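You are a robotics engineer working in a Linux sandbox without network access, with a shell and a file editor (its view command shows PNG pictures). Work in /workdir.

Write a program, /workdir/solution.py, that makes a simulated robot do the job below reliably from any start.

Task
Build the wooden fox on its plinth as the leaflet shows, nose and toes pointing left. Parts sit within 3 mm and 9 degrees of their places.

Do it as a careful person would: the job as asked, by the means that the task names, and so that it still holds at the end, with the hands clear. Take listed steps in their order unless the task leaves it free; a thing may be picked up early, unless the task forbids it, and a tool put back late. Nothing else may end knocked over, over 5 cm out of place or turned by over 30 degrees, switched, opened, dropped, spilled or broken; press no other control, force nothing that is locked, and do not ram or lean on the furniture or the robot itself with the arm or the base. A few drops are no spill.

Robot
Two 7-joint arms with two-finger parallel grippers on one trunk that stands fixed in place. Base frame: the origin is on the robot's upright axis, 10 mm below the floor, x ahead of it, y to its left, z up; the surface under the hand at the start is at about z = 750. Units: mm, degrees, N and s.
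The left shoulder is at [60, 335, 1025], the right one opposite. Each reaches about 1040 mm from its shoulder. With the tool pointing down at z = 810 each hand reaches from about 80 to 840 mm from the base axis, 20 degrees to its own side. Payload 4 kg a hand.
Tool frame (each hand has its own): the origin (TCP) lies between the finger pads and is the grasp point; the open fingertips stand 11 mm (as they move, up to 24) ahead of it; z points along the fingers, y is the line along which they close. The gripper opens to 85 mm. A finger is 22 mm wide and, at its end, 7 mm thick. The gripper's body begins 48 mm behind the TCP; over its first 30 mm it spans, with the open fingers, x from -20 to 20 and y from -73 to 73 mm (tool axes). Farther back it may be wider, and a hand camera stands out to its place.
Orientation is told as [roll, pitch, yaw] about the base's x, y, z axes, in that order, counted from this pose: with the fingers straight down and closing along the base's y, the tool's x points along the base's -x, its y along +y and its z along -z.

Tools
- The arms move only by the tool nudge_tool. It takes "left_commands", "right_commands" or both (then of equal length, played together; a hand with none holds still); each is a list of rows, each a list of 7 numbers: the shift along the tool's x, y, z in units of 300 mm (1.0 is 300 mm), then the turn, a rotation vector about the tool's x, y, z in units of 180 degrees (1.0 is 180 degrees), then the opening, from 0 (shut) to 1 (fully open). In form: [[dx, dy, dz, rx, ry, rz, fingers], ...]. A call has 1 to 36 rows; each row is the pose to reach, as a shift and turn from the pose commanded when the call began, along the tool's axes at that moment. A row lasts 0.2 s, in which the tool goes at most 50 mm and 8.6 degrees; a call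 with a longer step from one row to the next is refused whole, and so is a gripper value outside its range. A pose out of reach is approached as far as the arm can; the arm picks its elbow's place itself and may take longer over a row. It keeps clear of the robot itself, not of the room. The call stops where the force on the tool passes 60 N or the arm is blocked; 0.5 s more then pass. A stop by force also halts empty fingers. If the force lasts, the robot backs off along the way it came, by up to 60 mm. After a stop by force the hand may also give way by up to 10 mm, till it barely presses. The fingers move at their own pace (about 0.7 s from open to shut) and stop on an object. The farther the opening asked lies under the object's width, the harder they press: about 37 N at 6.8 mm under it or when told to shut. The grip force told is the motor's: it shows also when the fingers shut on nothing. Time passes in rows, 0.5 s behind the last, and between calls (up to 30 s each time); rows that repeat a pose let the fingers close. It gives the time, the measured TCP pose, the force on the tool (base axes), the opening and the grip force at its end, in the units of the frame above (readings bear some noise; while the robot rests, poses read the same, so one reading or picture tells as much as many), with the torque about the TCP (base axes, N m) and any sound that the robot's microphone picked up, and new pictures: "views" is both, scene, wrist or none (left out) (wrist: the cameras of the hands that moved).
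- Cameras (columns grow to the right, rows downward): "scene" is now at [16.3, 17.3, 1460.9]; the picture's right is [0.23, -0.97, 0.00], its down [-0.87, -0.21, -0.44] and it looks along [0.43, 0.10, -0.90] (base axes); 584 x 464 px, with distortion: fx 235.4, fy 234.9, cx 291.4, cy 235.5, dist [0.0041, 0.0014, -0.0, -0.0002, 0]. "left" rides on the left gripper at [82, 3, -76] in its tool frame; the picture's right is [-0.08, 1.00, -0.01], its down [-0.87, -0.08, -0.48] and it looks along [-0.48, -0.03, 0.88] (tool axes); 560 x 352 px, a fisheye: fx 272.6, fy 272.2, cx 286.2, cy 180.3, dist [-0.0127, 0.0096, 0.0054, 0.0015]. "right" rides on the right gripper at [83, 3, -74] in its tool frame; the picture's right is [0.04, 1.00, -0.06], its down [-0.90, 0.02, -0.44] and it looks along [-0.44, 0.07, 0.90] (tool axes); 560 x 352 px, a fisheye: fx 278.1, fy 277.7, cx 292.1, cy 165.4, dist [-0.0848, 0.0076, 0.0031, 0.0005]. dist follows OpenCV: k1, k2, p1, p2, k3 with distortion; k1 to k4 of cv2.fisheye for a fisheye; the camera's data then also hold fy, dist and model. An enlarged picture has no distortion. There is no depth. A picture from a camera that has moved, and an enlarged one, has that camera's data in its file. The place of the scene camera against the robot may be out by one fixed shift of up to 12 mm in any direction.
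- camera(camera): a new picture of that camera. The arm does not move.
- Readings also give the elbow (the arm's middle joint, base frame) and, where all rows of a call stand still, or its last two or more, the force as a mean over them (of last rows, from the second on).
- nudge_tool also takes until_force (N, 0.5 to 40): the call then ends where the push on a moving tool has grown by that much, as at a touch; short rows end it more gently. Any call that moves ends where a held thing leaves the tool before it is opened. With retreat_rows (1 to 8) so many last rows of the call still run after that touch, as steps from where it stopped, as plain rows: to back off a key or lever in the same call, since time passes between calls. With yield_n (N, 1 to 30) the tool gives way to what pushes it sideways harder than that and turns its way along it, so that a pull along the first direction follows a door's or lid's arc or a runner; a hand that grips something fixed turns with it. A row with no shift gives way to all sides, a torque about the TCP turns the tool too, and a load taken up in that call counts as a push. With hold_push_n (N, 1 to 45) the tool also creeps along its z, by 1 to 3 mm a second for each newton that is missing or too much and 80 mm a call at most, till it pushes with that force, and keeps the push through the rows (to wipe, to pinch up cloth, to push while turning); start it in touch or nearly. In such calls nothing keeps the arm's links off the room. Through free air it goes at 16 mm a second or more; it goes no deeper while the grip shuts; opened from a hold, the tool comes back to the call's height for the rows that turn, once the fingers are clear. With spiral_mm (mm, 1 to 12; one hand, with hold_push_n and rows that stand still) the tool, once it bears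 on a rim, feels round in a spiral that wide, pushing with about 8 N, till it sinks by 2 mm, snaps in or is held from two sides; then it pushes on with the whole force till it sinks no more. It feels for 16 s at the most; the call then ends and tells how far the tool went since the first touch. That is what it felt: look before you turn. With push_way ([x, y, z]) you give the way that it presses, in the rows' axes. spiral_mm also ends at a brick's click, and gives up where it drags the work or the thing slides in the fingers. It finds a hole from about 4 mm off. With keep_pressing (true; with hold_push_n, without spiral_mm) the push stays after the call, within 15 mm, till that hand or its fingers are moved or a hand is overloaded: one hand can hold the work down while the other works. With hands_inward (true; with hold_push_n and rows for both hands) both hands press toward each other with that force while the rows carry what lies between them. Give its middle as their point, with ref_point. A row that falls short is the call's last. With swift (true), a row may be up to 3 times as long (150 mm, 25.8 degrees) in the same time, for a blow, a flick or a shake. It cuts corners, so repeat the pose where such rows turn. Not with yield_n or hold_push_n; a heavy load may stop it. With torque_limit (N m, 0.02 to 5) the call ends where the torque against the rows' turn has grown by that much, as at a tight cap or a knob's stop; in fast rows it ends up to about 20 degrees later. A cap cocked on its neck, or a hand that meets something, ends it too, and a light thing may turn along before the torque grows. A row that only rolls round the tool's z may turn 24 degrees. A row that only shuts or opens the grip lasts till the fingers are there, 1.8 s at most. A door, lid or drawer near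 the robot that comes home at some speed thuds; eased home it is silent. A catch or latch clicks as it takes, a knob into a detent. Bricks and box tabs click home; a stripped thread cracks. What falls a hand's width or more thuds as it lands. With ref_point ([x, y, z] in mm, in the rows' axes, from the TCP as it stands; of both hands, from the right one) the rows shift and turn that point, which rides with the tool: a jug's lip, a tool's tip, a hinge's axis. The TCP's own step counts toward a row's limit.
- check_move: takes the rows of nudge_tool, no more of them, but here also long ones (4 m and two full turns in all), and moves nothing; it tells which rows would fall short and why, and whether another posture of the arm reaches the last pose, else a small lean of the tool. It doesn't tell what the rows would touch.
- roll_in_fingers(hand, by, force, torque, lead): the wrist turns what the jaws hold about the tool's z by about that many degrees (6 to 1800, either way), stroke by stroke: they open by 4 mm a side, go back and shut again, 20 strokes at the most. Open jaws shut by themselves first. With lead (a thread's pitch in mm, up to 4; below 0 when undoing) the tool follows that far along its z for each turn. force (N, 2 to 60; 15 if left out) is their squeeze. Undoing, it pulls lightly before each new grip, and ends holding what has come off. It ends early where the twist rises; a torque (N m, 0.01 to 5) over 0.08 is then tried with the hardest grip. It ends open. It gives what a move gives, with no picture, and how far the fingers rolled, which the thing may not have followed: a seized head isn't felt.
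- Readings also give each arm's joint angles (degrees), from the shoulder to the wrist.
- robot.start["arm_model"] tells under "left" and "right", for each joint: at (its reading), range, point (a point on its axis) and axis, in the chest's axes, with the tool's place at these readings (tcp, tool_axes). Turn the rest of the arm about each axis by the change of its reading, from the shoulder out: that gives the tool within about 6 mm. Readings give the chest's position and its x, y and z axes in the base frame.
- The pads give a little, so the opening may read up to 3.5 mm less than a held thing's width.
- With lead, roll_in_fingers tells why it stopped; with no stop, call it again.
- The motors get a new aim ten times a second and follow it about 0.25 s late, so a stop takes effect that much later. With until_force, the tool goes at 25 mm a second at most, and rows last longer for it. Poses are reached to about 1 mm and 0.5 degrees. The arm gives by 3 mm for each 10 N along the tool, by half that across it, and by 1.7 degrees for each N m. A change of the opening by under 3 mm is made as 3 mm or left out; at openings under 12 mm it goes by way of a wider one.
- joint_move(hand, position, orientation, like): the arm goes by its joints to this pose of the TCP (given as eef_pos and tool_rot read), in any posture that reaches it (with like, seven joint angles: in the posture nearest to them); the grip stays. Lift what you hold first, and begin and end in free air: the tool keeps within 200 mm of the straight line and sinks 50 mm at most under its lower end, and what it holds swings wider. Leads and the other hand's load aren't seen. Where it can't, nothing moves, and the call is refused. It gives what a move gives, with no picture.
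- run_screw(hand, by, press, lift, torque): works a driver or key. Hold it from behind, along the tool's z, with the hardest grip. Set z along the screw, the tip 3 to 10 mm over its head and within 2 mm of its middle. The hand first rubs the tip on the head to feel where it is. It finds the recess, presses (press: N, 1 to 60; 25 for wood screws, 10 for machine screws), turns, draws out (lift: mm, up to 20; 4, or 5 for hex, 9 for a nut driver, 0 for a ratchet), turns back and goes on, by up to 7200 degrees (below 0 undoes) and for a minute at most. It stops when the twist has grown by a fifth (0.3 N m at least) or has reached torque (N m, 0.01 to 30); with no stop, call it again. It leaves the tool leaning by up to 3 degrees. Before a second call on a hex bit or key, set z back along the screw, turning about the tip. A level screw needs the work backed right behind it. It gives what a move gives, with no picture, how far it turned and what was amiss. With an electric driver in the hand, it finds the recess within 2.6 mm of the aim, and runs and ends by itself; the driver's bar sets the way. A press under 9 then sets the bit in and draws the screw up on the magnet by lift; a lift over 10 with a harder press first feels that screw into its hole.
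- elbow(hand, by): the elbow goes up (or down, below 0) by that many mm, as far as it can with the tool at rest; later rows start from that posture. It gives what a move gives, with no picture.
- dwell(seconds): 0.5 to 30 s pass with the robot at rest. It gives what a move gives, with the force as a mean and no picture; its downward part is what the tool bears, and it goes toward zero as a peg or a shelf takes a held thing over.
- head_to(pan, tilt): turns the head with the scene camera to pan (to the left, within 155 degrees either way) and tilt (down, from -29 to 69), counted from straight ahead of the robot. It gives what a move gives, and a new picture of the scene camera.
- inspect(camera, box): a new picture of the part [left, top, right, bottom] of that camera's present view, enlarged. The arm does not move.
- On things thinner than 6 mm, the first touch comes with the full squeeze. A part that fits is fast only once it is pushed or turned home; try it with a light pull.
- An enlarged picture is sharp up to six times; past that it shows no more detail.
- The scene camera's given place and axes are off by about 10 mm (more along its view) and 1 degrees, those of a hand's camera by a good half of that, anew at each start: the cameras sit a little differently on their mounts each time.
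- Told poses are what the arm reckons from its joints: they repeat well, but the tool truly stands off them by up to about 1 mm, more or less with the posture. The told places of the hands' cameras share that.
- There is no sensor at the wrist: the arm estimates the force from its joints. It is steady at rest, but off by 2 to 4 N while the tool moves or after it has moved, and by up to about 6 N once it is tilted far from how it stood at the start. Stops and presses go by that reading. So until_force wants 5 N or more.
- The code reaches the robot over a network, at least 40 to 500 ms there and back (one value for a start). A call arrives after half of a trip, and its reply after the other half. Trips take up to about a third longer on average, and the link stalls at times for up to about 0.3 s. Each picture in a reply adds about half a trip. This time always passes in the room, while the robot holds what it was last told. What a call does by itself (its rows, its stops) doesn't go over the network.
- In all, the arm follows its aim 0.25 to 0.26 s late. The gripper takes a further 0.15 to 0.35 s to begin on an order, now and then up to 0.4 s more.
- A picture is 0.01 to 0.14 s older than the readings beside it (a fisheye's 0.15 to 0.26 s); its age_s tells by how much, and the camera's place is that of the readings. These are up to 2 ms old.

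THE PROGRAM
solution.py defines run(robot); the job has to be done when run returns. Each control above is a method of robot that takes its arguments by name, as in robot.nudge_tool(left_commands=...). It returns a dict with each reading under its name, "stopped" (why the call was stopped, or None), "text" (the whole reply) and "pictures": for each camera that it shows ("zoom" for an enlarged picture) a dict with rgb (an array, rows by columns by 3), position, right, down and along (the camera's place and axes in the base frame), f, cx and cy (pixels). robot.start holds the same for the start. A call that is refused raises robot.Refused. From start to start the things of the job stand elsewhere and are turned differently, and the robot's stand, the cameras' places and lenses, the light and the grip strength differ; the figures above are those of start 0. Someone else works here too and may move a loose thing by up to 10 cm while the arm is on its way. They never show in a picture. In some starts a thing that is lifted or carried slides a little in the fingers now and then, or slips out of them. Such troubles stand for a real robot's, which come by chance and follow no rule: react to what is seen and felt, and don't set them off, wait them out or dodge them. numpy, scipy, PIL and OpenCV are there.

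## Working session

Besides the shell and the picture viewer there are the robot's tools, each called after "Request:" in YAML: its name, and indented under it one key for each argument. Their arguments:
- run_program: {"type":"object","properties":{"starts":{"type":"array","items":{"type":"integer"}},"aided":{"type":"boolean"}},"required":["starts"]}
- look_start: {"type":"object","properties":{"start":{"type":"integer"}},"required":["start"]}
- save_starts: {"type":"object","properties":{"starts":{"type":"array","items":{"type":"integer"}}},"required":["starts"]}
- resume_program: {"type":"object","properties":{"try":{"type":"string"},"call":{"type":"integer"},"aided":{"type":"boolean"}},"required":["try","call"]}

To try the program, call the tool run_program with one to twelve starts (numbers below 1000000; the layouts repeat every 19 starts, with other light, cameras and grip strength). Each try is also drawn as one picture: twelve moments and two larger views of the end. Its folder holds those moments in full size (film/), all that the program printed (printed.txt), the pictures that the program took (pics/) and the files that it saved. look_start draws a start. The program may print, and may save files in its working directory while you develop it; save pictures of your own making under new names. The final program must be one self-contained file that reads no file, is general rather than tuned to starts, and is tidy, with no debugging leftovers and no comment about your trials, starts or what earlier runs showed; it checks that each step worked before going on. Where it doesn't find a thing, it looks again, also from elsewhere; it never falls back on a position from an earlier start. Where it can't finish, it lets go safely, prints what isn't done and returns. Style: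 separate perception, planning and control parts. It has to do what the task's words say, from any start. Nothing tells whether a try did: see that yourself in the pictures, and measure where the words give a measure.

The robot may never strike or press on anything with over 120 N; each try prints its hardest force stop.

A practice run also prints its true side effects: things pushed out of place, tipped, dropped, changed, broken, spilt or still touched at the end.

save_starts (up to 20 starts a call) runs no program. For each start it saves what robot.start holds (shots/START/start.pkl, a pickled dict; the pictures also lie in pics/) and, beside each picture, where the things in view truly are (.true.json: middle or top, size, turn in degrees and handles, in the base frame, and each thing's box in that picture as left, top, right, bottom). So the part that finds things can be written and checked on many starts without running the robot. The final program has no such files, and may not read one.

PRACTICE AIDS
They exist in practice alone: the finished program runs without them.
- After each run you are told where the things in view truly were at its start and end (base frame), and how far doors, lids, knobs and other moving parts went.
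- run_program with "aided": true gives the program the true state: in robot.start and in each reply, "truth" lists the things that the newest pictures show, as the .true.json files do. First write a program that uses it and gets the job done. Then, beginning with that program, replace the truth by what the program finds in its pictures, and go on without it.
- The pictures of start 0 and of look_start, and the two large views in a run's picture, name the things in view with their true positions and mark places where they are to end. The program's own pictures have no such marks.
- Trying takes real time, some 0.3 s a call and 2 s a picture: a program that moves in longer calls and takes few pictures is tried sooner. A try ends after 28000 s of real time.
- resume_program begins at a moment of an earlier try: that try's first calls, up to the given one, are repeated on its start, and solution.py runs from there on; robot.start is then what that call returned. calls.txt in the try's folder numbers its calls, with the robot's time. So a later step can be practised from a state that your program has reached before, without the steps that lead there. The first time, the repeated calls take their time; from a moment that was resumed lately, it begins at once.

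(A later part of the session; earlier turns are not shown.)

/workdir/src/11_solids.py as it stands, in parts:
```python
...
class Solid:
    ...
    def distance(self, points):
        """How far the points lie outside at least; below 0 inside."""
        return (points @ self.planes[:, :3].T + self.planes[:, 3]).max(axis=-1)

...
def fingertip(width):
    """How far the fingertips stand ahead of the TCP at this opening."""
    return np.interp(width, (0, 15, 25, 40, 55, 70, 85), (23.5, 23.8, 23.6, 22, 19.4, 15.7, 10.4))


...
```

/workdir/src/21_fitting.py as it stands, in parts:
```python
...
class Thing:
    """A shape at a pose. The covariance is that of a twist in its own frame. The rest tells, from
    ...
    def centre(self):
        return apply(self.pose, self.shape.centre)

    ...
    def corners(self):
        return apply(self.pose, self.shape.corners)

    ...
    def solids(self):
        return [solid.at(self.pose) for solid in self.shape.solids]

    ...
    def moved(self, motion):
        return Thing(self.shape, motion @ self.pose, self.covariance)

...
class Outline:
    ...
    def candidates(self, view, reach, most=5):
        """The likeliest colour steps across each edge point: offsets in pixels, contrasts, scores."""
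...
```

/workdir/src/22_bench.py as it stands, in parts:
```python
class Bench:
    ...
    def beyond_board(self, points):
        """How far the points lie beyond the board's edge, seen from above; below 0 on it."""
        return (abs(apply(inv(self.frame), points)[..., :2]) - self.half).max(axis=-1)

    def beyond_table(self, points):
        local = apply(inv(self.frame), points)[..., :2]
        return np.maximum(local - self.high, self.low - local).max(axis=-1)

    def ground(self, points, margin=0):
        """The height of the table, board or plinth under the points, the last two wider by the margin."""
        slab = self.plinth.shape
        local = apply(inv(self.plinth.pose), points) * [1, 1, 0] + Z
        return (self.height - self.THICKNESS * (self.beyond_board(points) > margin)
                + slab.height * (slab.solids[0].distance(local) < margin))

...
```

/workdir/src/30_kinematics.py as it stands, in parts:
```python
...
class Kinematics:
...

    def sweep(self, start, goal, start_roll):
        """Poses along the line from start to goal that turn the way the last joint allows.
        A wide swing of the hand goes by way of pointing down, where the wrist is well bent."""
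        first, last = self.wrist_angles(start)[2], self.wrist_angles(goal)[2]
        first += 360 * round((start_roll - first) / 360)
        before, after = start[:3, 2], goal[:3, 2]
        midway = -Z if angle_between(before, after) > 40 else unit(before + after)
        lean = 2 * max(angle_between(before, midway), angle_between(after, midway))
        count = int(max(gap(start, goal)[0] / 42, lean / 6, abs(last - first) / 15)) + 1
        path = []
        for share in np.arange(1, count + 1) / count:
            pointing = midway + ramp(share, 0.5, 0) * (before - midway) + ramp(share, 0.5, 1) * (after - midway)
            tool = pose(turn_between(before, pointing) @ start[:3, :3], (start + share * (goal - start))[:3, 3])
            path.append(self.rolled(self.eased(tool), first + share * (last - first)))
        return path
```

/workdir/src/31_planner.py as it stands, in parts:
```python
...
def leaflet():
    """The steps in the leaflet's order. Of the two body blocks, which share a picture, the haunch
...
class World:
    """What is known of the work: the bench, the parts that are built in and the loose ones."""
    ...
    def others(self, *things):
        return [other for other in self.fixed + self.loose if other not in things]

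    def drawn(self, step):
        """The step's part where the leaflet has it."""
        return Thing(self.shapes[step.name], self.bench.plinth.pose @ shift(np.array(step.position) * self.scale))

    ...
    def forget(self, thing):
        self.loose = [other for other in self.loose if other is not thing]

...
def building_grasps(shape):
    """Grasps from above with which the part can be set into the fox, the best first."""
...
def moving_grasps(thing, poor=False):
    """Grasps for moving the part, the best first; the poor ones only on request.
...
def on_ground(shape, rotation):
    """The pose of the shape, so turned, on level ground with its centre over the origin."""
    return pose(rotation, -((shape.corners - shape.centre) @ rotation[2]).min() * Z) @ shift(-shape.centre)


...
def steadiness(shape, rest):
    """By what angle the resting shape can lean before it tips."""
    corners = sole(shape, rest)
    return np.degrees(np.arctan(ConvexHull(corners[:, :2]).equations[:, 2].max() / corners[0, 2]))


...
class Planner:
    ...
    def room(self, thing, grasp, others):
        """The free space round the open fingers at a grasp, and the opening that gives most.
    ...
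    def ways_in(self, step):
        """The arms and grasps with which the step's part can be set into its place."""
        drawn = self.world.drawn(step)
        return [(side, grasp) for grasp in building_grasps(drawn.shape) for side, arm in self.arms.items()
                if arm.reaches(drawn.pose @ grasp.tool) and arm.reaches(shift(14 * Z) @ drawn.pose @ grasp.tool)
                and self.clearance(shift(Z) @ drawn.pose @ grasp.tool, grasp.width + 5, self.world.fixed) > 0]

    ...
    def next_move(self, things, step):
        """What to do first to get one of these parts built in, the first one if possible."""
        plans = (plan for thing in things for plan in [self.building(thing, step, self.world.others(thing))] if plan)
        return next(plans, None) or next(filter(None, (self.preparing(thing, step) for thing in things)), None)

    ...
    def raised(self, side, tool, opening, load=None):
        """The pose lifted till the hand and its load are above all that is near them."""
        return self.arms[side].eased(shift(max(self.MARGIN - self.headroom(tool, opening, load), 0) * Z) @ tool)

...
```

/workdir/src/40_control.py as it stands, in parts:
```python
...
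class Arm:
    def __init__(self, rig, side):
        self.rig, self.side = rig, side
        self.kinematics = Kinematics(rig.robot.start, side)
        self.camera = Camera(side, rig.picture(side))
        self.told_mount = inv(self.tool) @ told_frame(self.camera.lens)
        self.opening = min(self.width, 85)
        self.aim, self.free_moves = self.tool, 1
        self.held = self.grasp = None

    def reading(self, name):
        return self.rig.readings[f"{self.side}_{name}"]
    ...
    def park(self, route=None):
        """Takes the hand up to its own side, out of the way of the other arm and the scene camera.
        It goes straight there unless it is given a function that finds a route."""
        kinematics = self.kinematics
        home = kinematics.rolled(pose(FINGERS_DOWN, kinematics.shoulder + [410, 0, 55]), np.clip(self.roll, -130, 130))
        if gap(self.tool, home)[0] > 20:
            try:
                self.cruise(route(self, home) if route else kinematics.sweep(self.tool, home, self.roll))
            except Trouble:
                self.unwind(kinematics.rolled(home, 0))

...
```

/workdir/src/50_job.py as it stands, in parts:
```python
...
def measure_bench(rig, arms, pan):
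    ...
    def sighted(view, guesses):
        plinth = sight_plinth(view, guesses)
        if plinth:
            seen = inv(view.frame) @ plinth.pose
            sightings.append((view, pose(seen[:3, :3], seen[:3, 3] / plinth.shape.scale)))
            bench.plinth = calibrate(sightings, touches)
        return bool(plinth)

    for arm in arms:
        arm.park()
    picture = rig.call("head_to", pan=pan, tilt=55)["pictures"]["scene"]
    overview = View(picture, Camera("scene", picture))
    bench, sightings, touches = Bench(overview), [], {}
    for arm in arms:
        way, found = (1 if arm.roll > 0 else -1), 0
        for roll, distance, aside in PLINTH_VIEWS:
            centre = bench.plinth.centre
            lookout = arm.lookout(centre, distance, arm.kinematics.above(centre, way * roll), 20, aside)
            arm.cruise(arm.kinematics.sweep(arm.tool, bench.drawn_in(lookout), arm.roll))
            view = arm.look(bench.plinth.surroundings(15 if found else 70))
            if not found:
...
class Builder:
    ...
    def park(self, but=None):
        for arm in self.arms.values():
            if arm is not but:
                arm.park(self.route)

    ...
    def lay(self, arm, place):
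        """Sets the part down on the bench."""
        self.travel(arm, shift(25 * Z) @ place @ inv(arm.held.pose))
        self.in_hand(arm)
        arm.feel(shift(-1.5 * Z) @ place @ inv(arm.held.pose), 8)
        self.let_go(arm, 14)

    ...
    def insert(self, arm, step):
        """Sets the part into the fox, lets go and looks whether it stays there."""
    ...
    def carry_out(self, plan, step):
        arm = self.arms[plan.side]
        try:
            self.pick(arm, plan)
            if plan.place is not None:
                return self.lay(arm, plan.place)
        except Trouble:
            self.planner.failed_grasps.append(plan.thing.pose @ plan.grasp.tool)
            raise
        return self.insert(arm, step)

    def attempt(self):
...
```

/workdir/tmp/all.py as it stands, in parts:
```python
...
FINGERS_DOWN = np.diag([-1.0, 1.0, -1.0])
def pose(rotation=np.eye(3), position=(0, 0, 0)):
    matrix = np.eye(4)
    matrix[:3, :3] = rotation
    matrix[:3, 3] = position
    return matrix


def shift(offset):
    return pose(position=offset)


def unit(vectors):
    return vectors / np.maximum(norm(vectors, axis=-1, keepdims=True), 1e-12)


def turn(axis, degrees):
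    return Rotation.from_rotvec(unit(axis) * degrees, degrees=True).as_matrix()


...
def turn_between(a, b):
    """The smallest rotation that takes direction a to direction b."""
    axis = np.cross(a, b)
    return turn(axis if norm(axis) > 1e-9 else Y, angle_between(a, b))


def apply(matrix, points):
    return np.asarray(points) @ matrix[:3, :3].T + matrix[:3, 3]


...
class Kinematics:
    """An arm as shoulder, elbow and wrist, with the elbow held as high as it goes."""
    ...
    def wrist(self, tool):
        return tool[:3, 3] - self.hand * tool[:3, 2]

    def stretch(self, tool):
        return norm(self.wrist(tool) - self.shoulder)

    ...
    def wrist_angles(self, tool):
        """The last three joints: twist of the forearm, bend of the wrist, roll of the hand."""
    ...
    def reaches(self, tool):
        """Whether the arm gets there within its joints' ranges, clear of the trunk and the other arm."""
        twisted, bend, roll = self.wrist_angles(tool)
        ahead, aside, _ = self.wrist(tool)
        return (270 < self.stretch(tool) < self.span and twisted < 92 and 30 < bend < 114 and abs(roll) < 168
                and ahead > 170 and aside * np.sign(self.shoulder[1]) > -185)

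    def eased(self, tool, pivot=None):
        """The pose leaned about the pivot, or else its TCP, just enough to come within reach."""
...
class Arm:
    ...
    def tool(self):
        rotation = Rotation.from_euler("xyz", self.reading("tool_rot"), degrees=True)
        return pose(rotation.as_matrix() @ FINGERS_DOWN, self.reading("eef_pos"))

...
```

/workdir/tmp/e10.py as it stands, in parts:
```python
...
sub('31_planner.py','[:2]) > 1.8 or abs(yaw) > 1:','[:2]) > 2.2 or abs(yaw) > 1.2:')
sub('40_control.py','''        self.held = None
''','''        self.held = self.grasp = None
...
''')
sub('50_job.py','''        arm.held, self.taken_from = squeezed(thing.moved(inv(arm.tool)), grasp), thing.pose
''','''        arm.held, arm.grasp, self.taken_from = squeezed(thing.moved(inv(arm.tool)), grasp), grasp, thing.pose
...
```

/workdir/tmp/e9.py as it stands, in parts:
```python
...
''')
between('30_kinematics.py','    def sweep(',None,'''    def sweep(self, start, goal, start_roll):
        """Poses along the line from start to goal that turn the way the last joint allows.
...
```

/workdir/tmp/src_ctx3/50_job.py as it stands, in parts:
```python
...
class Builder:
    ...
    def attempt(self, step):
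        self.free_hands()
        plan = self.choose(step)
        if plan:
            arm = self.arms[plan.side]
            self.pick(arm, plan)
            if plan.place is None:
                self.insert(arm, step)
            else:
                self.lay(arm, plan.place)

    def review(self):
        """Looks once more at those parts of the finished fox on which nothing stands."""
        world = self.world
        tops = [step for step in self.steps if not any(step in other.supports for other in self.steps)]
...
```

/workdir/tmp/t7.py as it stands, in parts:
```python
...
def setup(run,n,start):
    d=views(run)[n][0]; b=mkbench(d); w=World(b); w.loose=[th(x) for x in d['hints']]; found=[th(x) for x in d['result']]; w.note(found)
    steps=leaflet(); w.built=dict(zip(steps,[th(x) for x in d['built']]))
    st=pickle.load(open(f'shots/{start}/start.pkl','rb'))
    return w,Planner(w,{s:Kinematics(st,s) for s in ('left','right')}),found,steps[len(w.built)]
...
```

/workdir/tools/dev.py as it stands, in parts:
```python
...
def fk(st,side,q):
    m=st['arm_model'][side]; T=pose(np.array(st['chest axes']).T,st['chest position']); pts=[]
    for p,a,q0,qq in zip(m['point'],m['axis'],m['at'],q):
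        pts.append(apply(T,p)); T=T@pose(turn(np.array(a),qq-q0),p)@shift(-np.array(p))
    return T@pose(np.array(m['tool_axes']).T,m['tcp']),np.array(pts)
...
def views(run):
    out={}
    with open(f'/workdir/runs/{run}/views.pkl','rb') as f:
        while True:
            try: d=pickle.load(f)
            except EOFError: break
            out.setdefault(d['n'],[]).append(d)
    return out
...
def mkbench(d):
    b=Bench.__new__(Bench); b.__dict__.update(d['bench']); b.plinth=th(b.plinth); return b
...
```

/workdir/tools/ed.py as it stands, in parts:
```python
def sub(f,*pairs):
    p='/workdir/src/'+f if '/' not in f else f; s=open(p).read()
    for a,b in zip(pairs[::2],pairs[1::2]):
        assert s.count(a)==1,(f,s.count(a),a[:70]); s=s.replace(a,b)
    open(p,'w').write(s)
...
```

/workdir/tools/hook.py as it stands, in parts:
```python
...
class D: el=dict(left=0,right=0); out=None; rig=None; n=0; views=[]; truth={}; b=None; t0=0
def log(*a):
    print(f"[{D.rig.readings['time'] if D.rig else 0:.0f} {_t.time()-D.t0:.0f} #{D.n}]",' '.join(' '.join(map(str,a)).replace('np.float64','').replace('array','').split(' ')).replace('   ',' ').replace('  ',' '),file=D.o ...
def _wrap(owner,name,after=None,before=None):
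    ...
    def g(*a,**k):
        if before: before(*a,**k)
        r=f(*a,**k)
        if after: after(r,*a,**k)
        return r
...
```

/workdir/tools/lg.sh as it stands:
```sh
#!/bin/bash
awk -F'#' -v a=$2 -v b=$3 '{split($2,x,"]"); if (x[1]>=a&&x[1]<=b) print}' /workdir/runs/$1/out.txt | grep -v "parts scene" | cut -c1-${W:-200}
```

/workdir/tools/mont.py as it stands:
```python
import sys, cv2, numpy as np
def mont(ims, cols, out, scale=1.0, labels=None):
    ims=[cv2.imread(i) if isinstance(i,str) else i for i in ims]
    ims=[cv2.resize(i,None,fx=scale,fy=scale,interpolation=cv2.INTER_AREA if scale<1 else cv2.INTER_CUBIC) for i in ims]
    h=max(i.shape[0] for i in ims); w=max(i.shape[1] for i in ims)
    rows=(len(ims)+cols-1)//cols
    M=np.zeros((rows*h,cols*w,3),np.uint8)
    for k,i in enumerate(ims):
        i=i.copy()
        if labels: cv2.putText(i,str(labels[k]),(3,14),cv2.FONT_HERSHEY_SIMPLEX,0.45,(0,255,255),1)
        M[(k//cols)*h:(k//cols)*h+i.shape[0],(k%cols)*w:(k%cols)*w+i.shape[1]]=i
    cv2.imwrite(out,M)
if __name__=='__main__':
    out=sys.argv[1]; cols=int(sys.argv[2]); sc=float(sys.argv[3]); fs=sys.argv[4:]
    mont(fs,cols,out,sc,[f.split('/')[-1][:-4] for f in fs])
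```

View /workdir/tmp/a.png

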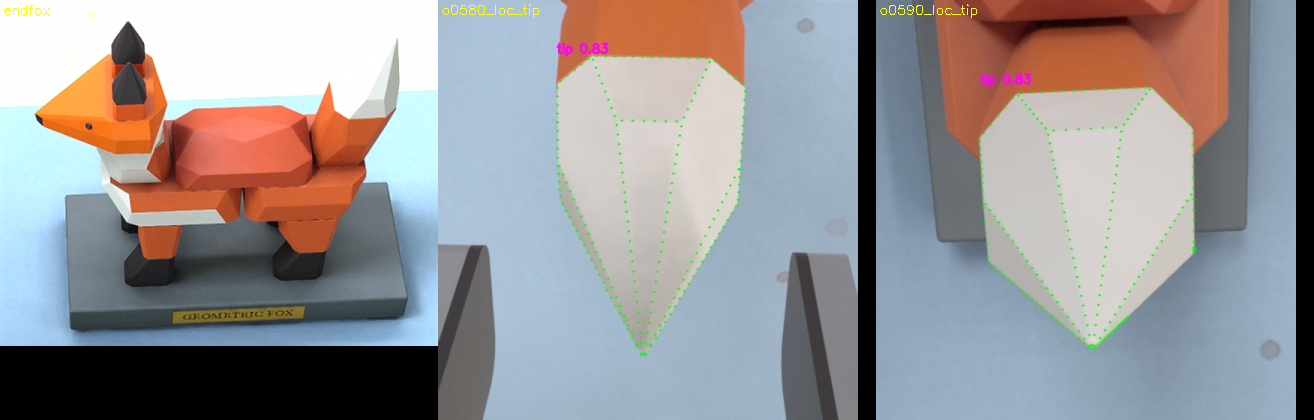

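```bash
cd /workdir && W=170 tools/lg.sh 022_start40005 290 430 | grep "plan \|BUILT h"; cat > tmp/t18.py <<'E'
import sys; sys.path.insert(0,'tools'); sys.path.insert(0,'tmp')
from dev import *
from t7 import setup
w,pl,found,step=setup('022_start40005',308,10); p=pl.next_move([t for t in found if t.shape.name=='haunch'],step); a=pl.arms[p.side]
held=Thing(p.thing.shape,inv(p.grasp.tool)); tool=w.drawn(step).pose@p.grasp.tool
beside=shift(25*Z-(25+held.corners[:,0].max())*unit(tool[:3,0]*[1,1,0]))@tool
for T in (tool,beside,pl.raised(p.side,beside,58,held)): print(T[:3,3],T[:3,2],round(a.stretch(T)-a.span,1),np.round(a.wrist_angles(T)),a.wrist(T))
st=pickle.load(open('shots/10/start.pkl','rb')); print(st['arm_model']['left']['range'])
for q in ([44,67,-25,27,23,85,-117],[39,76,-81,23,77,95,-132],[62,71,70,33,-64,92,-87]):
    T,P=fk(st,'left',q); print(T[:3,3],T[:3,2],P[3],P[5],a.stretch(T)-a.span)
E
python3 tmp/t18.py
```

```text
[417 452 #295]  plan ('left', 'haunch@[ 394.3 -118. 752.1] yaw 0.4 tilt 0.1 m0.87 p0.98 s0.57', ([-4., 0., 22., 0., 0., 0.]), (57.7), 72, None)
[435 464 #308]  plan ('left', 'haunch@[ 393.2 -119. 752. ] yaw 0.5 tilt 0.2 m0.87 p0.97 s1.00', ([-4., 0., 22., 0., 0., 0.]), (57.7), 72, None)
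[504 530 #348]  plan ('left', 'haunch@[ 393.5 -118.8 752.1] yaw 0.4 tilt 0.2 m0.00 p0.00 s0.00', ([-4., 0., 22., 0., 0., 0.]), (57.7), 72, None)
[512 537 #352]  plan ('left', 'haunch@[ 393.9 -119.5 752. ] yaw 0.4 tilt 0.2 m0.87 p0.98 s1.00', ([-4., 0., 22., 0., 0., 0.]), (57.7), 72, None)
[566 588 #388]  plan ('left', 'haunch@[ 394.2 -119.9 752.1] yaw 0.3 tilt 0.3 m0.00 p0.00 s0.00', ([-4., 0., 22., 0., 0., 0.]), (57.7), 72, None)
[576 594 #392]  plan ('left', 'haunch@[ 394.2 -120.1 751.8] yaw 0.3 tilt 0.2 m0.87 p0.97 s1.00', ([-4., 0., 22., 0., 0., 0.]), (57.7), 72, None)
[602 629 #414]  BUILT haunch [-0.06 -0.58 -0.41 -0.02 -0.37 -0.04]
[602 629 #414]  plan ('right', 'chest@[ 474.6 -405.6 751.5] yaw 128.3 tilt 0.4 m0.79 p0.94 s1.00', ([ 4., 0., 22., 0., 0., 0.]), (57.7), 72, None)
[617 638 #422]  plan ('right', 'chest@[ 471.8 -404.5 752.1] yaw 128.2 tilt 0.2 m0.87 p0.97 s1.00', ([-9., 0., 22., 0., 0., 0.]), (57.7), 72, None)
[ 552.95 -152.98  850.9 ] [ 0.  0. -1.] -25.4 [   0.   82. -129.] [ 552.95 -152.98 1160.4 ]
[ 546.94 -213.46  875.9 ] [ 0.  0. -1.] 18.7 [   0.   96. -133.] [ 546.94 -213.46 1185.4 ]
[ 546.94 -213.46  875.9 ] [ 0.05 -0.05 -1.  ] -2.6 [   0.   90. -133.] [ 532.63 -197.29 1184.65]
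[[-175.0, 175.0], [-126.0, 126.0], [-175.0, 175.0], [2.0, 145.0], [-175.0, 175.0], [-117.0, 117.0], [-175.0, 175.0]]
[ 527.18 -209.16  875.55] [ 0.03 -0.05 -1.  ] [ 341.94   66.13 1191.8 ] [ 516.97 -195.03 1184.56] -14.370927763108853
[ 540.7  -210.5   881.73] [ 0.05 -0.06 -1.  ] [ 382.79   82.53 1132.81] [ 526.3  -191.32 1190.3 ] -9.86264389834082
[ 537.21 -196.24  872.07] [ 0.05 -0.04 -1.  ] [ 256.08  -18.37 1156.26] [ 523.15 -182.56 1180.95] -20.274486966780273
```

```bash
cd /workdir && python3 - <<'E'
import sys; sys.path.insert(0,'tools')
from ed import *
sub('40_control.py','''        self.held = self.grasp = None
''','''        self.held = self.grasp = None
        self.home = self.kinematics.aside(np.zeros(3))
''','pose(FINGERS_DOWN, kinematics.shoulder + [410, 0, 55])','pose(FINGERS_DOWN, self.home)')
sub('30_kinematics.py','''    def sweep(self''','''    def aside(self, work):
        """Where the hand waits: before its shoulder, or farther out if the work lies to its side."""
        return self.shoulder + [410, work[1] if work[1] * self.shoulder[1] > 0 else 0, 55]

    def sweep(self''')
sub('50_job.py','''    for arm in arms:
        way, found =''','''    for arm in arms:
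        arm.home = arm.kinematics.aside(bench.plinth.centre)
        arm.park()
    for arm in arms:
        way, found =''','''            if plan.place is not None:
                return self.lay(arm, plan.place)
        except Trouble:
            self.planner.failed_grasps.append(plan.thing.pose @ plan.grasp.tool)
            raise
        return self.insert(arm, step)
''','''            if plan.place is None:
                self.insert(arm, step)
            else:
                self.lay(arm, plan.place)
        except Trouble:
            self.planner.failed_grasps.append(plan.thing.pose @ plan.grasp.tool)
            raise
''')
E
tools/build.sh; grep -h "SLIDE\|sound" runs/02[12]*/out.txt | cut -c1-120 | head -12; for d in runs/02[12]*; do echo -n "$(grep -c 'locate None' $d/out.txt) "; done; echo; grep -h -A3 REVIEW runs/02[12]*/out.txt | grep -c "locate None"; grep -h -A3 REVIEW runs/02[12]*/out.txt | grep -c "locate plinth"
```

```text
2109 solution.py
[813 925 #546]  SLIDE [ 0.6 -2.3 0. ]
[705 902 #496]  SLIDE [ 0.1 -2.3 0. ]
[747 956 #525]  SLIDE [0.5 2.6 0. ]
3 3 2 7 3 6 2 3 4 2 2 8 2 3 5 3 2 2 7 1 3 2 3 4 
32
47
```

```bash
cd /workdir && cat > tmp/mc.py <<'E'
import sys; sys.path.insert(0,'tools')
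from dev import *
import os
if not os.path.exists('tmp/layouts.pkl'):
    L={}
    for r in sorted(glob.glob('runs/02[12]*')):
        vs=views(r[5:]); ds=[d for n in sorted(vs) for d in vs[n] if d['kind']=='find']; seen=[]
        for d in ds:
            if d['cam'][0]!='scene':
                for t in d['result']:
                    k={'paw':4,'foreleg':2,'thigh':2,'ear':2}.get(t[0],1)
                    if t[4]>.7 and sum(s[0]==t[0] for s in seen)<k and all(norm(s[2][:2,3]-t[2][:2,3])>15 for s in seen): seen.append(t)
        L[int(r.split('start')[1])%19]=(ds[0]['bench'],seen)
    pickle.dump(L,open('tmp/layouts.pkl','wb'))
L=pickle.load(open('tmp/layouts.pkl','rb')); st=pickle.load(open('shots/11/start.pkl','rb')); arms={s:Kinematics(st,s) for s in ('left','right')}
full=[k for k in L if len(L[k][1])==17]
def make(seed):
    R=np.random.default_rng(seed); b=mkbench(dict(bench=dict(L[R.choice(list(L))][0]))); M=shift([*R.uniform(-20,20,2),0]); b.frame=M@b.frame; b.plinth=b.plinth.moved(M)
    w=World(b); ob,ts=L[R.choice(full)]
    for t in ts:
        s=w.shapes[t[0]]; base=apply(inv(ob['frame']),t[2][:3,3])
        for k in range(200):
            loc=base+[*R.uniform(-1,1,2)*(40+k/2),0]; c=apply(b.frame,loc)
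            rests=[r for r in s.rests[1:] if steadiness(s,r)>12]
            rest=rests[R.integers(len(rests))] if R.random()<(0.08 if t[0] in('paw','ear','foreleg') else 0.03) else s.rests[0]
            T=Thing(s,pose(turn(Z,R.uniform(0,360)),[*c[:2],0])@on_ground(s,rest)); T=T.moved(shift(b.ground(T.corners).max()*Z))
            pts=apply(T.pose,s.skin)
            if b.beyond_table(T.corners).max()<-3 and b.beyond_board(c)<45 and b.ground(pts,15).max()<b.height+1 and all(o.solids[0].distance(pts).min()>4 for o in w.loose): break
        w.loose.append(T)
    return w,Planner(w,arms)
def job(seed,stop=False):
    w,pl=make(seed); b=w.bench; out=[]; moves=0; slow=0
    def chk(tag,side,T):
        a=arms[side]; tw,be,ro=a.wrist_angles(T)
        if not (255<a.stretch(T)<a.span+1 and be<116 and abs(ro)<174 and be>18): out.append(f"{step.name}:{tag}({a.stretch(T)-a.span:.0f},{be:.0f},{ro:.0f})")
    for step in leaflet():
        for k in range(12):
            t0=time.time(); p=pl.next_move(w.candidates(step),step); slow=max(slow,time.time()-t0)
            if not p: break
            moves+=1; w.forget(p.thing); a=arms[p.side]; g=p.grasp
            back=shift((apply(inv(g.tool),p.thing.shape.corners)[:,2].min()-fingertip(p.opening)-10)*Z); chk('back',p.side,a.eased(p.thing.pose@g.tool@back))
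            if p.place is None:
                held=Thing(p.thing.shape,inv(g.tool)); tool=w.drawn(step).pose@g.tool
                be=pl.raised(p.side,shift(25*Z-(25+held.corners[:,0].max())*unit(tool[:3,0]*[1,1,0]))@tool,g.width,held); chk('beside',p.side,be); chk('above',p.side,a.eased(shift((be[2,3]-tool[2,3])*Z)@tool))
                break
            q=Thing(p.thing.shape,p.place); Q=q.pose[:3,:3]; w.loose.insert(0,Thing(q.shape,shift([*q.centre[:2],b.height])@on_ground(q.shape,turn_between(Q@q.rest[2],Z)@Q)))
        if not p or p.place is not None:
            t=w.candidates(step)[0]; out.append(f"FAIL{k} {step.name}{t.centre[:2].round()} t{t.tilt:.0f} ways{len(pl.ways_in(step))} pl{b.plinth.centre[:2].round()}")
            if stop: return w,pl,step,t
            w.forget(t)
        w.built[step]=w.drawn(step)
    return seed,moves,round(slow),out
if __name__=='__main__':
    from multiprocessing import Pool
    res=Pool(2).map(job,range(int(sys.argv[1]),int(sys.argv[2])),1)
    for r in res:
        if r[3]: print(r[0],r[1],r[2],*r[3])
    print(len(full),np.mean([r[1] for r in res]),max(r[2] for r in res))
E
nproc; export OMP_NUM_THREADS=1 OPENBLAS_NUM_THREADS=1; time timeout 570 python3 tmp/mc.py 0 80
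```

```text
2multiprocessing.pool.RemoteTraceback: 
"""
Traceback (most recent call last):
  File "/workdir/tmp/mc.py", line 32, in job
    w,pl=make(seed); b=w.bench; out=[]; moves=0; slow=0
         ~~~~^^^^^^
  File "/workdir/tmp/mc.py", line 25, in make
    rest=rests[R.integers(len(rests))] if R.random()<(0.08 if t[0] in('paw','ear','foreleg') else 0.03) else s.rests[0]
               ~~~~~~~~~~^^^^^^^^^^^^
  File "numpy/random/_generator.pyx", line 677, in numpy.random._generator.Generator.integers
  File "numpy/random/_bounded_integers.pyx", line 1334, in numpy.random._bounded_integers._rand_int64
ValueError: high <= 0
"""

The above exception was the direct cause of the following exception:

Traceback (most recent call last):
  File "/workdir/tmp/mc.py", line 55, in <module>
    res=Pool(2).map(job,range(int(sys.argv[1]),int(sys.argv[2])),1)
ValueError: high <= 0

real	4m47.133s
user	9m21.919s
sys	0m1.544s
```

```bash
cd /workdir && sed -i 's/if steadiness(s,r)>12\]/if steadiness(s,r)>12] or s.rests[:1]/' tmp/mc.py; export OMP_NUM_THREADS=1 OPENBLAS_NUM_THREADS=1; time timeout 570 python3 tmp/mc.py 0 100 | cut -c1-260
```

```text
48 20 2 FAIL0 back[753.  92.] t0 ways36 pl[665. 102.]
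19 18.77 2
real	5m19.055s
user	10m33.210s
sys	0m0.349s
```

```bash
cd /workdir && cat > tmp/t19.py <<'E'
import sys; sys.path.insert(0,'tmp')
from mc import *
w,pl,step,t=job(int(sys.argv[1]),True); b=w.bench; print(S(t),b.beyond_board(t.centre),b.high-b.half)
o=w.others(t); n=0
for kind,gs in (('b',building_grasps(t.shape)),('m',moving_grasps(t,True))):
    rows=[]
    for g in gs:
        T=t.pose@g.tool
        rows.append((round(pl.room(t,g,o)[0],1),round(pl.room(t,g,[])[0],1),kind,round(g.width),round(g.merit,1),T[:3,2].round(1).tolist(),T[:3,0].round(1).tolist(),[(a.reaches(T)*1,round(a.stretch(T)-a.span),round(a.wrist_angles(T)[2])) for a in arms.values()]))
    print(len(gs)); [print(str(r).replace('np.float64','').replace('np.int64','')) for r in sorted(rows,key=lambda r:-r[0])[:6]]
E
python3 tmp/t19.py 48
```

```text
back@[752.8  91.7 750.5] yaw 134.1 tilt 0.0 m0.00 p0.00 s0.00 -33.86741427233608 [214. 276.]
30
(7.0, 7.0, 'b', 43, -2.5, [-0.1, 0.1, -1.0], [0.7, -0.7, -0.2], [((0), 55, 25), ((0), 101, 73)])
(7.0, 7.0, 'b', 43, -4.5, [-0.1, 0.1, -1.0], [0.7, -0.7, -0.2], [((0), 64, 25), ((0), 104, 73)])
(7.0, 7.0, 'b', 43, -5.0, [-0.2, 0.2, -0.9], [0.7, -0.7, -0.3], [((0), 106, 24), ((0), 118, 70)])
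(7.0, 7.0, 'b', 43, -5.0, [-0.2, 0.2, -0.9], [-0.7, 0.7, 0.3], [((0), 106, -156), ((0), 118, -110)])
(7.0, 7.0, 'b', 43, -7.0, [-0.2, 0.2, -0.9], [0.7, -0.7, -0.3], [((0), 97, 24), ((0), 115, 71)])
(7.0, 7.0, 'b', 43, -7.0, [-0.2, 0.2, -0.9], [0.7, -0.7, -0.3], [((0), 114, 24), ((0), 121, 70)])
80
(7.0, 7.0, 'm', 63, (3.4), [-0.2, -0.2, -1.0], [-0.7, -0.7, 0.3], [((0), 45, 122), ((0), 169, 168)])
(7.0, 7.0, 'm', 63, (3.4), [-0.2, -0.2, -1.0], [0.7, 0.7, -0.3], [((0), 45, -58), ((0), 169, -12)])
(7.0, 7.0, 'm', 63, (2.6), [-0.4, -0.3, -0.9], [0.6, 0.6, -0.5], [((0), 85, -55), ((0), 240, -12)])
(7.0, 7.0, 'm', 63, (2.6), [-0.4, -0.3, -0.9], [-0.6, -0.6, 0.5], [((0), 85, 125), ((0), 240, 168)])
(7.0, 7.0, 'm', 63, (2.4), [-0.4, -0.3, -0.9], [0.6, 0.6, -0.5], [((0), 88, -55), ((0), 245, -12)])
(7.0, 7.0, 'm', 63, (2.4), [-0.4, -0.3, -0.9], [-0.6, -0.6, 0.5], [((0), 88, 125), ((0), 245, 168)])
```

```bash
cd /workdir && cat tools/build.sh && tools/build.sh final && wc solution.py && grep -n -i "hook\|debug\|truth\|open(" solution.py | head -20; python3 -c "import solution" && echo ok
```

```text
#!/bin/bash
cd /workdir; cat src/*.py > solution.py; [ "$1" = final ] || cat tools/hook.py $1 >> solution.py; python3 -m py_compile solution.py && python3 -c "import solution" && wc -l solution.py
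2025 solution.py
  2025  11460 100189 solution.py
ok
```

```bash
cd /workdir && cat src/00_head.py src/50_job.py
```

```text
"""Builds the wooden fox on its plinth.

The file has five parts: geometry (the kit and the hand as solids), perception (pictures
to poses), planning (grasps, free places and paths), control (calls to the robot) and the
job, which takes the leaflet's steps in order and checks each one.

Lengths are in mm, angles in degrees and poses are 4 x 4 matrices in the base frame.
"""
from contextlib import suppress
from copy import copy
from dataclasses import dataclass
from functools import cached_property, lru_cache
from itertools import cycle, islice, product, takewhile, zip_longest

import cv2
import numpy as np
from numpy.linalg import inv, norm
from scipy.ndimage import maximum_filter1d
from scipy.optimize import least_squares
from scipy.spatial import ConvexHull
from scipy.spatial.distance import cdist
from scipy.spatial.transform import Rotation


class Trouble(Exception):
    """Something did not go as planned."""



# ======================================================================================
# The job
# ======================================================================================

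# Roll of the hand, distance and sideways angle of the views by which a hand's camera is trued.
PLINTH_VIEWS = [(130, 290, 0), (45, 250, 30), (45, 250, -30), (-45, 250, -30), (-45, 250, 30), (-130, 190, 0)]

# Roll of the hand and sideways angle of the views that are tried in turn when a look tells too little.
OTHER_VIEWS = [(90, 0), (0, 25), (-90, 0), (135, -25), (45, 0), (-45, 25), (-135, -25)]


def measure_bench(rig, arms, pan):
    """Finds board and plinth, and trues the cameras on the plinth. Returns the scene view and the bench."""
    def sighted(view, guesses):
        plinth = sight_plinth(view, guesses)
        if plinth:
            seen = inv(view.frame) @ plinth.pose
            sightings.append((view, pose(seen[:3, :3], seen[:3, 3] / plinth.shape.scale)))
            bench.plinth = calibrate(sightings, touches)
        return bool(plinth)

    for arm in arms:
        arm.park()
    picture = rig.call("head_to", pan=pan, tilt=55)["pictures"]["scene"]
    overview = View(picture, Camera("scene", picture))
    bench, sightings, touches = Bench(overview), [], {}
    for arm in arms:
        arm.home = arm.kinematics.aside(bench.plinth.centre)
        arm.park()
    for arm in arms:
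        way, found = (1 if arm.roll > 0 else -1), 0
        for roll, distance, aside in PLINTH_VIEWS:
            centre = bench.plinth.centre
            lookout = arm.lookout(centre, distance, arm.kinematics.above(centre, way * roll), 20, aside)
            arm.cruise(arm.kinematics.sweep(arm.tool, bench.drawn_in(lookout), arm.roll))
            view = arm.look(bench.plinth.surroundings(15 if found else 70))
            if not found:
                bench.adopt_colours(view, overview.camera)
            found += sighted(view, [bench.plinth] if found else bench.plinth_guesses(view))
        if found < 2:
            raise Trouble(f"the {arm.side} camera does not find the plinth")
        touches[arm.camera] = arm.probe(np.r_[bench.plinth.centre[:2], bench.plinth.solids[0].corners[:, 2].max()])
        bench.plinth = calibrate(sightings, touches)
        arm.park()
    view = rig.zoom(overview.camera, overview.frame, bench.plinth.surroundings(50))
    sighted(view, bench.plinth_guesses(view))
    return overview, Bench(overview, bench.plinth)


class Builder:
    def __init__(self, robot):
        self.rig = Rig(robot)
        self.arms = {side: Arm(self.rig, side) for side in ("left", "right")}
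        self.steps = leaflet()
        self.other_views = cycle(OTHER_VIEWS)
        self.overview = self.bench = self.world = self.planner = self.taken_from = None
        self.fox_in_doubt = self.fox_reviewed = False

    def set_up(self):
        for pan in (0, 15, -15):
            try:
                self.overview, self.bench = measure_bench(self.rig, self.arms.values(), pan)
            except Trouble as trouble:
                print(trouble)
                continue
            self.world = World(self.bench)
            self.planner = Planner(self.world, {side: arm.kinematics for side, arm in self.arms.items()})
            return
        raise Trouble("the plinth was not found")

    def nearest_arm(self, point):
        return min(self.arms.values(), key=lambda arm: norm(arm.kinematics.shoulder - point))

    def route(self, arm, goal):
        return self.planner.route(arm.side, arm.aim, arm.roll, goal, max(arm.width, arm.opening), arm.held)

    def park(self, but=None):
        for arm in self.arms.values():
            if arm is not but:
                arm.park(self.route)

    def travel(self, arm, goal):
        self.park(but=arm)
        arm.cruise(self.route(arm, goal))

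    def face(self, arm, point, distance, rotation, aside=0):
        """Brings the empty hand's camera to bear on the point."""
        lookout = self.bench.drawn_in(arm.lookout(point, distance, rotation, aside=aside), margin=(5, 60))
        self.travel(arm, self.planner.raised(arm.side, lookout, arm.opening))

    # ---- finding loose parts ----

    def parts_in(self, view):
        world = self.world
        return Finder(view, list(world.shapes.values()), self.bench, world.built.values(), world.loose).parts()

    def survey(self):
        """Looks over the whole table with the scene camera, tile by tile."""
        self.park()
        covers, found = [solid for arm in self.arms.values() for solid in arm.solids], []
        for middle in self.bench.grid(2, 5):
            points = apply(self.bench.frame, middle + block((-160, 160), (-190, 190), (0,)))
            found += self.parts_in(self.rig.zoom(self.overview.camera, self.overview.frame, points, covers))
        self.world.loose = distinct(self.world.loose + sorted(found, key=lambda thing: -thing.match * thing.seen))

    def look_round(self, arm, point, rotation):
        arm.opening = 85
        self.face(arm, point, 300, rotation)
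        self.world.note(self.parts_in(arm.look(disc(point, 125))))

    def seek(self, step):
        """Looks for the step's part with the scene camera, and then from close by with the hands' cameras."""
        self.survey()
        roll, _ = next(self.other_views)
        points = apply(self.bench.frame, self.bench.grid(3, 8))
        for point in sorted(points, key=lambda point: self.bench.beyond_board(point) > 90):
            if not self.world.candidates(step):
                arm = self.nearest_arm(point)
                with suppress(Trouble):
                    self.look_round(arm, point, arm.kinematics.above(point, roll))
        if not self.world.candidates(step):
            raise Trouble(f"no {step.name} is to be seen")

    def choose(self, step):
        """The next plan for the step, made on a close look by the hand that is to carry it out.
        None if that look finds the part in its place."""
        world, found, arm = self.world, [], None
        for looks in range(9):
            if not world.candidates(step):
                self.seek(step)
            things = sorted(world.candidates(step), key=lambda thing: thing not in found)
            plan = self.planner.next_move(things, step)
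            thing, aside = plan.thing if plan else things[-1], 0
            unclear = thing in found and thing.match < GOOD_MATCH and looks < 5
            if plan:
                rotation = pointing_down(thing.pose @ plan.grasp.tool)
                if thing in found and arm.side == plan.side and not unclear:
                    if looks > 1 or gap(pose(rotation), pose(pointing_down(arm.tool)))[1] < 45:
                        return plan
            arm = self.arms[plan.side] if plan else self.nearest_arm(thing.centre)
            arm.opening = plan.opening if plan else 85
            if unclear or looks > 3 or not plan:
                roll, aside = next(self.other_views)
                rotation = arm.kinematics.above(thing.centre, roll)
            self.face(arm, thing.centre, 180, rotation, aside)
            found = self.parts_in(arm.look(disc(thing.centre, thing.shape.radius + 40)))
            world.forget(thing)
            world.note(found)
            for thing in found:
                if world.in_place(thing, step):
                    return world.build_in(thing, step)
        raise Trouble(f"no way was found to take the {step.name}")

    # ---- checking the fox ----

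    def confirm(self, arm, step, thing):
        """Whether the part shows in its place, from where the hand is or else from either side."""
        rotation = pointing_down(arm.tool)
        for aside in (0, 35, -35):
            if aside:
                self.face(arm, thing.centre, 170, rotation, aside)
            seen = locate(arm.look(thing.surroundings(10)), thing.unsure(0.6, 1), self.world.others(thing))
            if seen and self.world.in_place(seen, step):
                self.world.forget(thing)
                self.world.build_in(seen, step)
                return True
        return False

    def review(self):
        """Looks anew at the plinth and at those built parts on which nothing stands."""
        world, centre = self.world, self.bench.plinth.centre
        arm = self.nearest_arm(centre)
        arm.opening = 85
        rotation = arm.kinematics.above(centre, np.clip(arm.roll, -130, 130))
        self.face(arm, centre, 330, rotation)
        view = arm.look(disc(centre, 190))
        world.follow(view, self.bench.plinth_guesses(view))
        checked = []
        while step := next((top for top in world.tops() if top not in checked), None):
            checked.append(step)
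            self.face(arm, world.built[step].centre, 170, rotation)
            if not self.confirm(arm, step, world.built[step]):
                world.doubt(step)
        self.fox_in_doubt, self.fox_reviewed = False, True

    def glance_at_fox(self, arm):
        """Looks past the held part whether the plinth has slid or the newest part has tipped."""
        world, held = self.world, arm.held.moved(arm.tool)
        view = arm.look(np.vstack([thing.surroundings(10) for thing in world.fixed]))
        world.follow(view, [self.bench.plinth], [held])
        for step, thing in list(world.built.items())[-1:]:
            seen = locate(view, thing.unsure(0.8, 1), [held, *world.others(thing)])
            if seen and seen.seen > 0.6 and seen.match > GOOD_MATCH and seen.tilt > 4 and not self.fox_reviewed:
                raise Trouble(f"the {step.name} has tipped")

    def seat_seen(self, arm, step):
        """Looks past the held part where the tenons for it stand."""
        world, held = self.world, arm.held.moved(arm.tool)
        view = arm.look(disc(world.drawn(step).pose[:3, 3], 50))
        supports = []
        for below, thing in zip_longest(step.supports, world.supports(step)):
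            seen = locate(view, thing.unsure(0.8, (0.3, 0.3, 1)), [held, *world.others(thing)], 1.5, 2)
            sound = seen and (below is None or world.in_place(seen, below))
            if not sound and not self.fox_reviewed:
                raise Trouble(f"the {thing.shape.name} under it is not seen in its place")
            supports.append(seen if sound or (seen and seen.match > GOOD_MATCH) else thing)
        world.built.update(zip(step.supports, supports))
        return world.seat(step, supports)

    # ---- handling parts ----

    def pick(self, arm, plan):
        grasp, name = plan.grasp, plan.thing.shape.name
        arm.opening = plan.opening
        nearest = apply(inv(grasp.tool), plan.thing.shape.corners)[:, 2].min()
        back = shift((nearest - fingertip(plan.opening) - 10) * Z)
        self.travel(arm, plan.thing.pose @ grasp.tool @ back)
        thing = locate(arm.look(plan.thing.surroundings(10)), plan.thing.unsure((0.4, 0.4, 0.6), (0.4, 0.4, 1)),
                       self.world.others(plan.thing))
        if thing is None or gap(thing.pose, plan.thing.pose)[0] > 4:
            self.world.note([thing] if thing else [])
            raise Trouble(f"the {name} is not where it was seen")
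        tool = thing.pose @ grasp.tool
        arm.feel(shift(-1.5 * grasp.flush * Z) @ tool, 8)
        if gap(arm.tool, tool)[0] < 3:
            arm.set_fingers(grasp.width - 5 if grasp.flush else 0)
        if not arm.holding or not -5 < arm.width - grasp.width < 2.5:
            arm.set_fingers(plan.opening)
            arm.go([arm.aim @ back])
            raise Trouble(f"the fingers did not get round the {name}")
        self.world.forget(plan.thing)
        arm.held, arm.grasp, self.taken_from = squeezed(thing.moved(inv(arm.tool)), grasp), grasp, thing.pose

    def in_hand(self, arm):
        """Looks how the part lies between the fingers now. Returns it at its pose in the room, or None."""
        expected = squeezed(arm.held, arm.grasp).moved(arm.tool)
        view = arm.look(expected.surroundings(10))
        if not arm.holding:
            raise Trouble(f"the {expected.shape.name} has slipped out of the fingers")
        seen = locate(view, expected, self.world.others(), (4, 0.5, 4), (0.6, 10, 0.6), arm.tool[:3, :3])
        if seen:
            arm.held = seen.moved(inv(arm.tool)).unsure(*PLAY_IN_HAND)
        return seen

    def let_go(self, arm, spare):
        """Opens the fingers and draws back. Returns the part as it was left."""
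        left = arm.held.moved(arm.tool)
        arm.set_fingers(arm.width + spare)
        arm.held = None
        self.world.note([left])
        arm.go([arm.kinematics.eased(arm.tool @ shift(-45 * Z))], rest=2)
        return left

    def lay(self, arm, place):
        """Sets the part down on the bench."""
        self.travel(arm, shift(25 * Z) @ place @ inv(arm.held.pose))
        self.in_hand(arm)
        arm.feel(shift(-1.5 * Z) @ place @ inv(arm.held.pose), 8)
        self.let_go(arm, 14)

    def offer(self, arm, step, by_feel):
        """Brings the part beside its place, takes aim and pushes it onto its tenons. Tells whether
        it went home; by feel, that need not show in the picture too."""
        tool = self.world.drawn(step).pose @ inv(arm.held.pose)
        beside = shift(25 * Z - (25 + arm.held.corners[:, 0].max()) * unit(tool[:3, 0] * [1, 1, 0])) @ tool
        self.travel(arm, self.planner.raised(arm.side, beside, arm.width, arm.held))
        self.glance_at_fox(arm)
        seat = self.seat_seen(arm, step)
        if not self.in_hand(arm):
            raise Trouble(f"the {step.name} does not lie in the fingers as it should")
        tool = seat @ inv(arm.held.pose)
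        if self.planner.clearance(shift(2.5 * Z) @ tool, arm.width + 3, self.world.fixed) < -1:
            raise Trouble(f"the {step.name} has slid too far in the fingers")
        above = arm.kinematics.eased(shift((arm.tool[2, 3] - tool[2, 3]) * Z) @ tool)
        arm.go([above])
        if arm.push_home(tool):
            seen = self.in_hand(arm)
            if self.world.in_place(seen, step) if seen else by_feel:
                return True
        arm.go([shift(12 * Z) @ arm.tool, above], step=12)
        return False

    def insert(self, arm, step):
        """Sets the part into the fox, lets go and looks whether it stays there."""
        self.fox_in_doubt = True
        if not any(self.offer(arm, step, by_feel) for by_feel in (False, True, True)):
            raise Trouble(f"the {step.name} does not go home")
        if not self.confirm(arm, step, self.let_go(arm, 7)):
            raise Trouble(f"the {step.name} is not seen in its place")
        self.fox_in_doubt = self.fox_reviewed = False

    def free_hands(self):
        """Puts back what a hand still holds, and looks for what has slipped out of one."""
        for arm in self.arms.values():
            if arm.held and arm.holding:
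                self.lay(arm, self.taken_from)
            elif arm.held:
                arm.held, self.fox_in_doubt = None, True
                arm.set_fingers(arm.width)
                arm.go([arm.kinematics.eased(shift(50 * Z) @ arm.tool)])
                self.look_round(arm, np.r_[arm.tool[:2, 3], self.bench.height], pointing_down(arm.tool))
                self.survey()

    # ---- the steps in their order ----

    @property
    def open_steps(self):
        return [step for step in self.steps if not self.world or step not in self.world.built]

    def carry_out(self, plan, step):
        arm = self.arms[plan.side]
        try:
            self.pick(arm, plan)
            if plan.place is None:
                self.insert(arm, step)
            else:
                self.lay(arm, plan.place)
        except Trouble:
            self.planner.failed_grasps.append(plan.thing.pose @ plan.grasp.tool)
            raise

    def attempt(self):
        """Makes one move toward the first open step."""
        self.free_hands()
        if self.fox_in_doubt:
            self.review()
        step = self.open_steps[0]
        plan = self.choose(step)
        if plan:
            self.carry_out(plan, step)
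        if not self.open_steps:
            self.review()

    def build(self, attempts=12):
        """Works through the steps till all are done or one has failed too often."""
        used = dict.fromkeys(self.steps, 0)
        while self.open_steps and used[self.open_steps[0]] < attempts:
            step = self.open_steps[0]
            used[step] += 1
            try:
                self.attempt()
            except Trouble as trouble:
                print(f"{step.name}: {trouble}")

    def withdraw(self):
        self.free_hands()
        self.park()


def run(robot):
    builder = Builder(robot)
    try:
        builder.set_up()
        builder.build()
        builder.withdraw()
    except Trouble as trouble:
        print(trouble)
    missing = ", ".join(step.name for step in builder.open_steps)
    print(f"Not done: {missing}." if missing else "The fox is built.")
```

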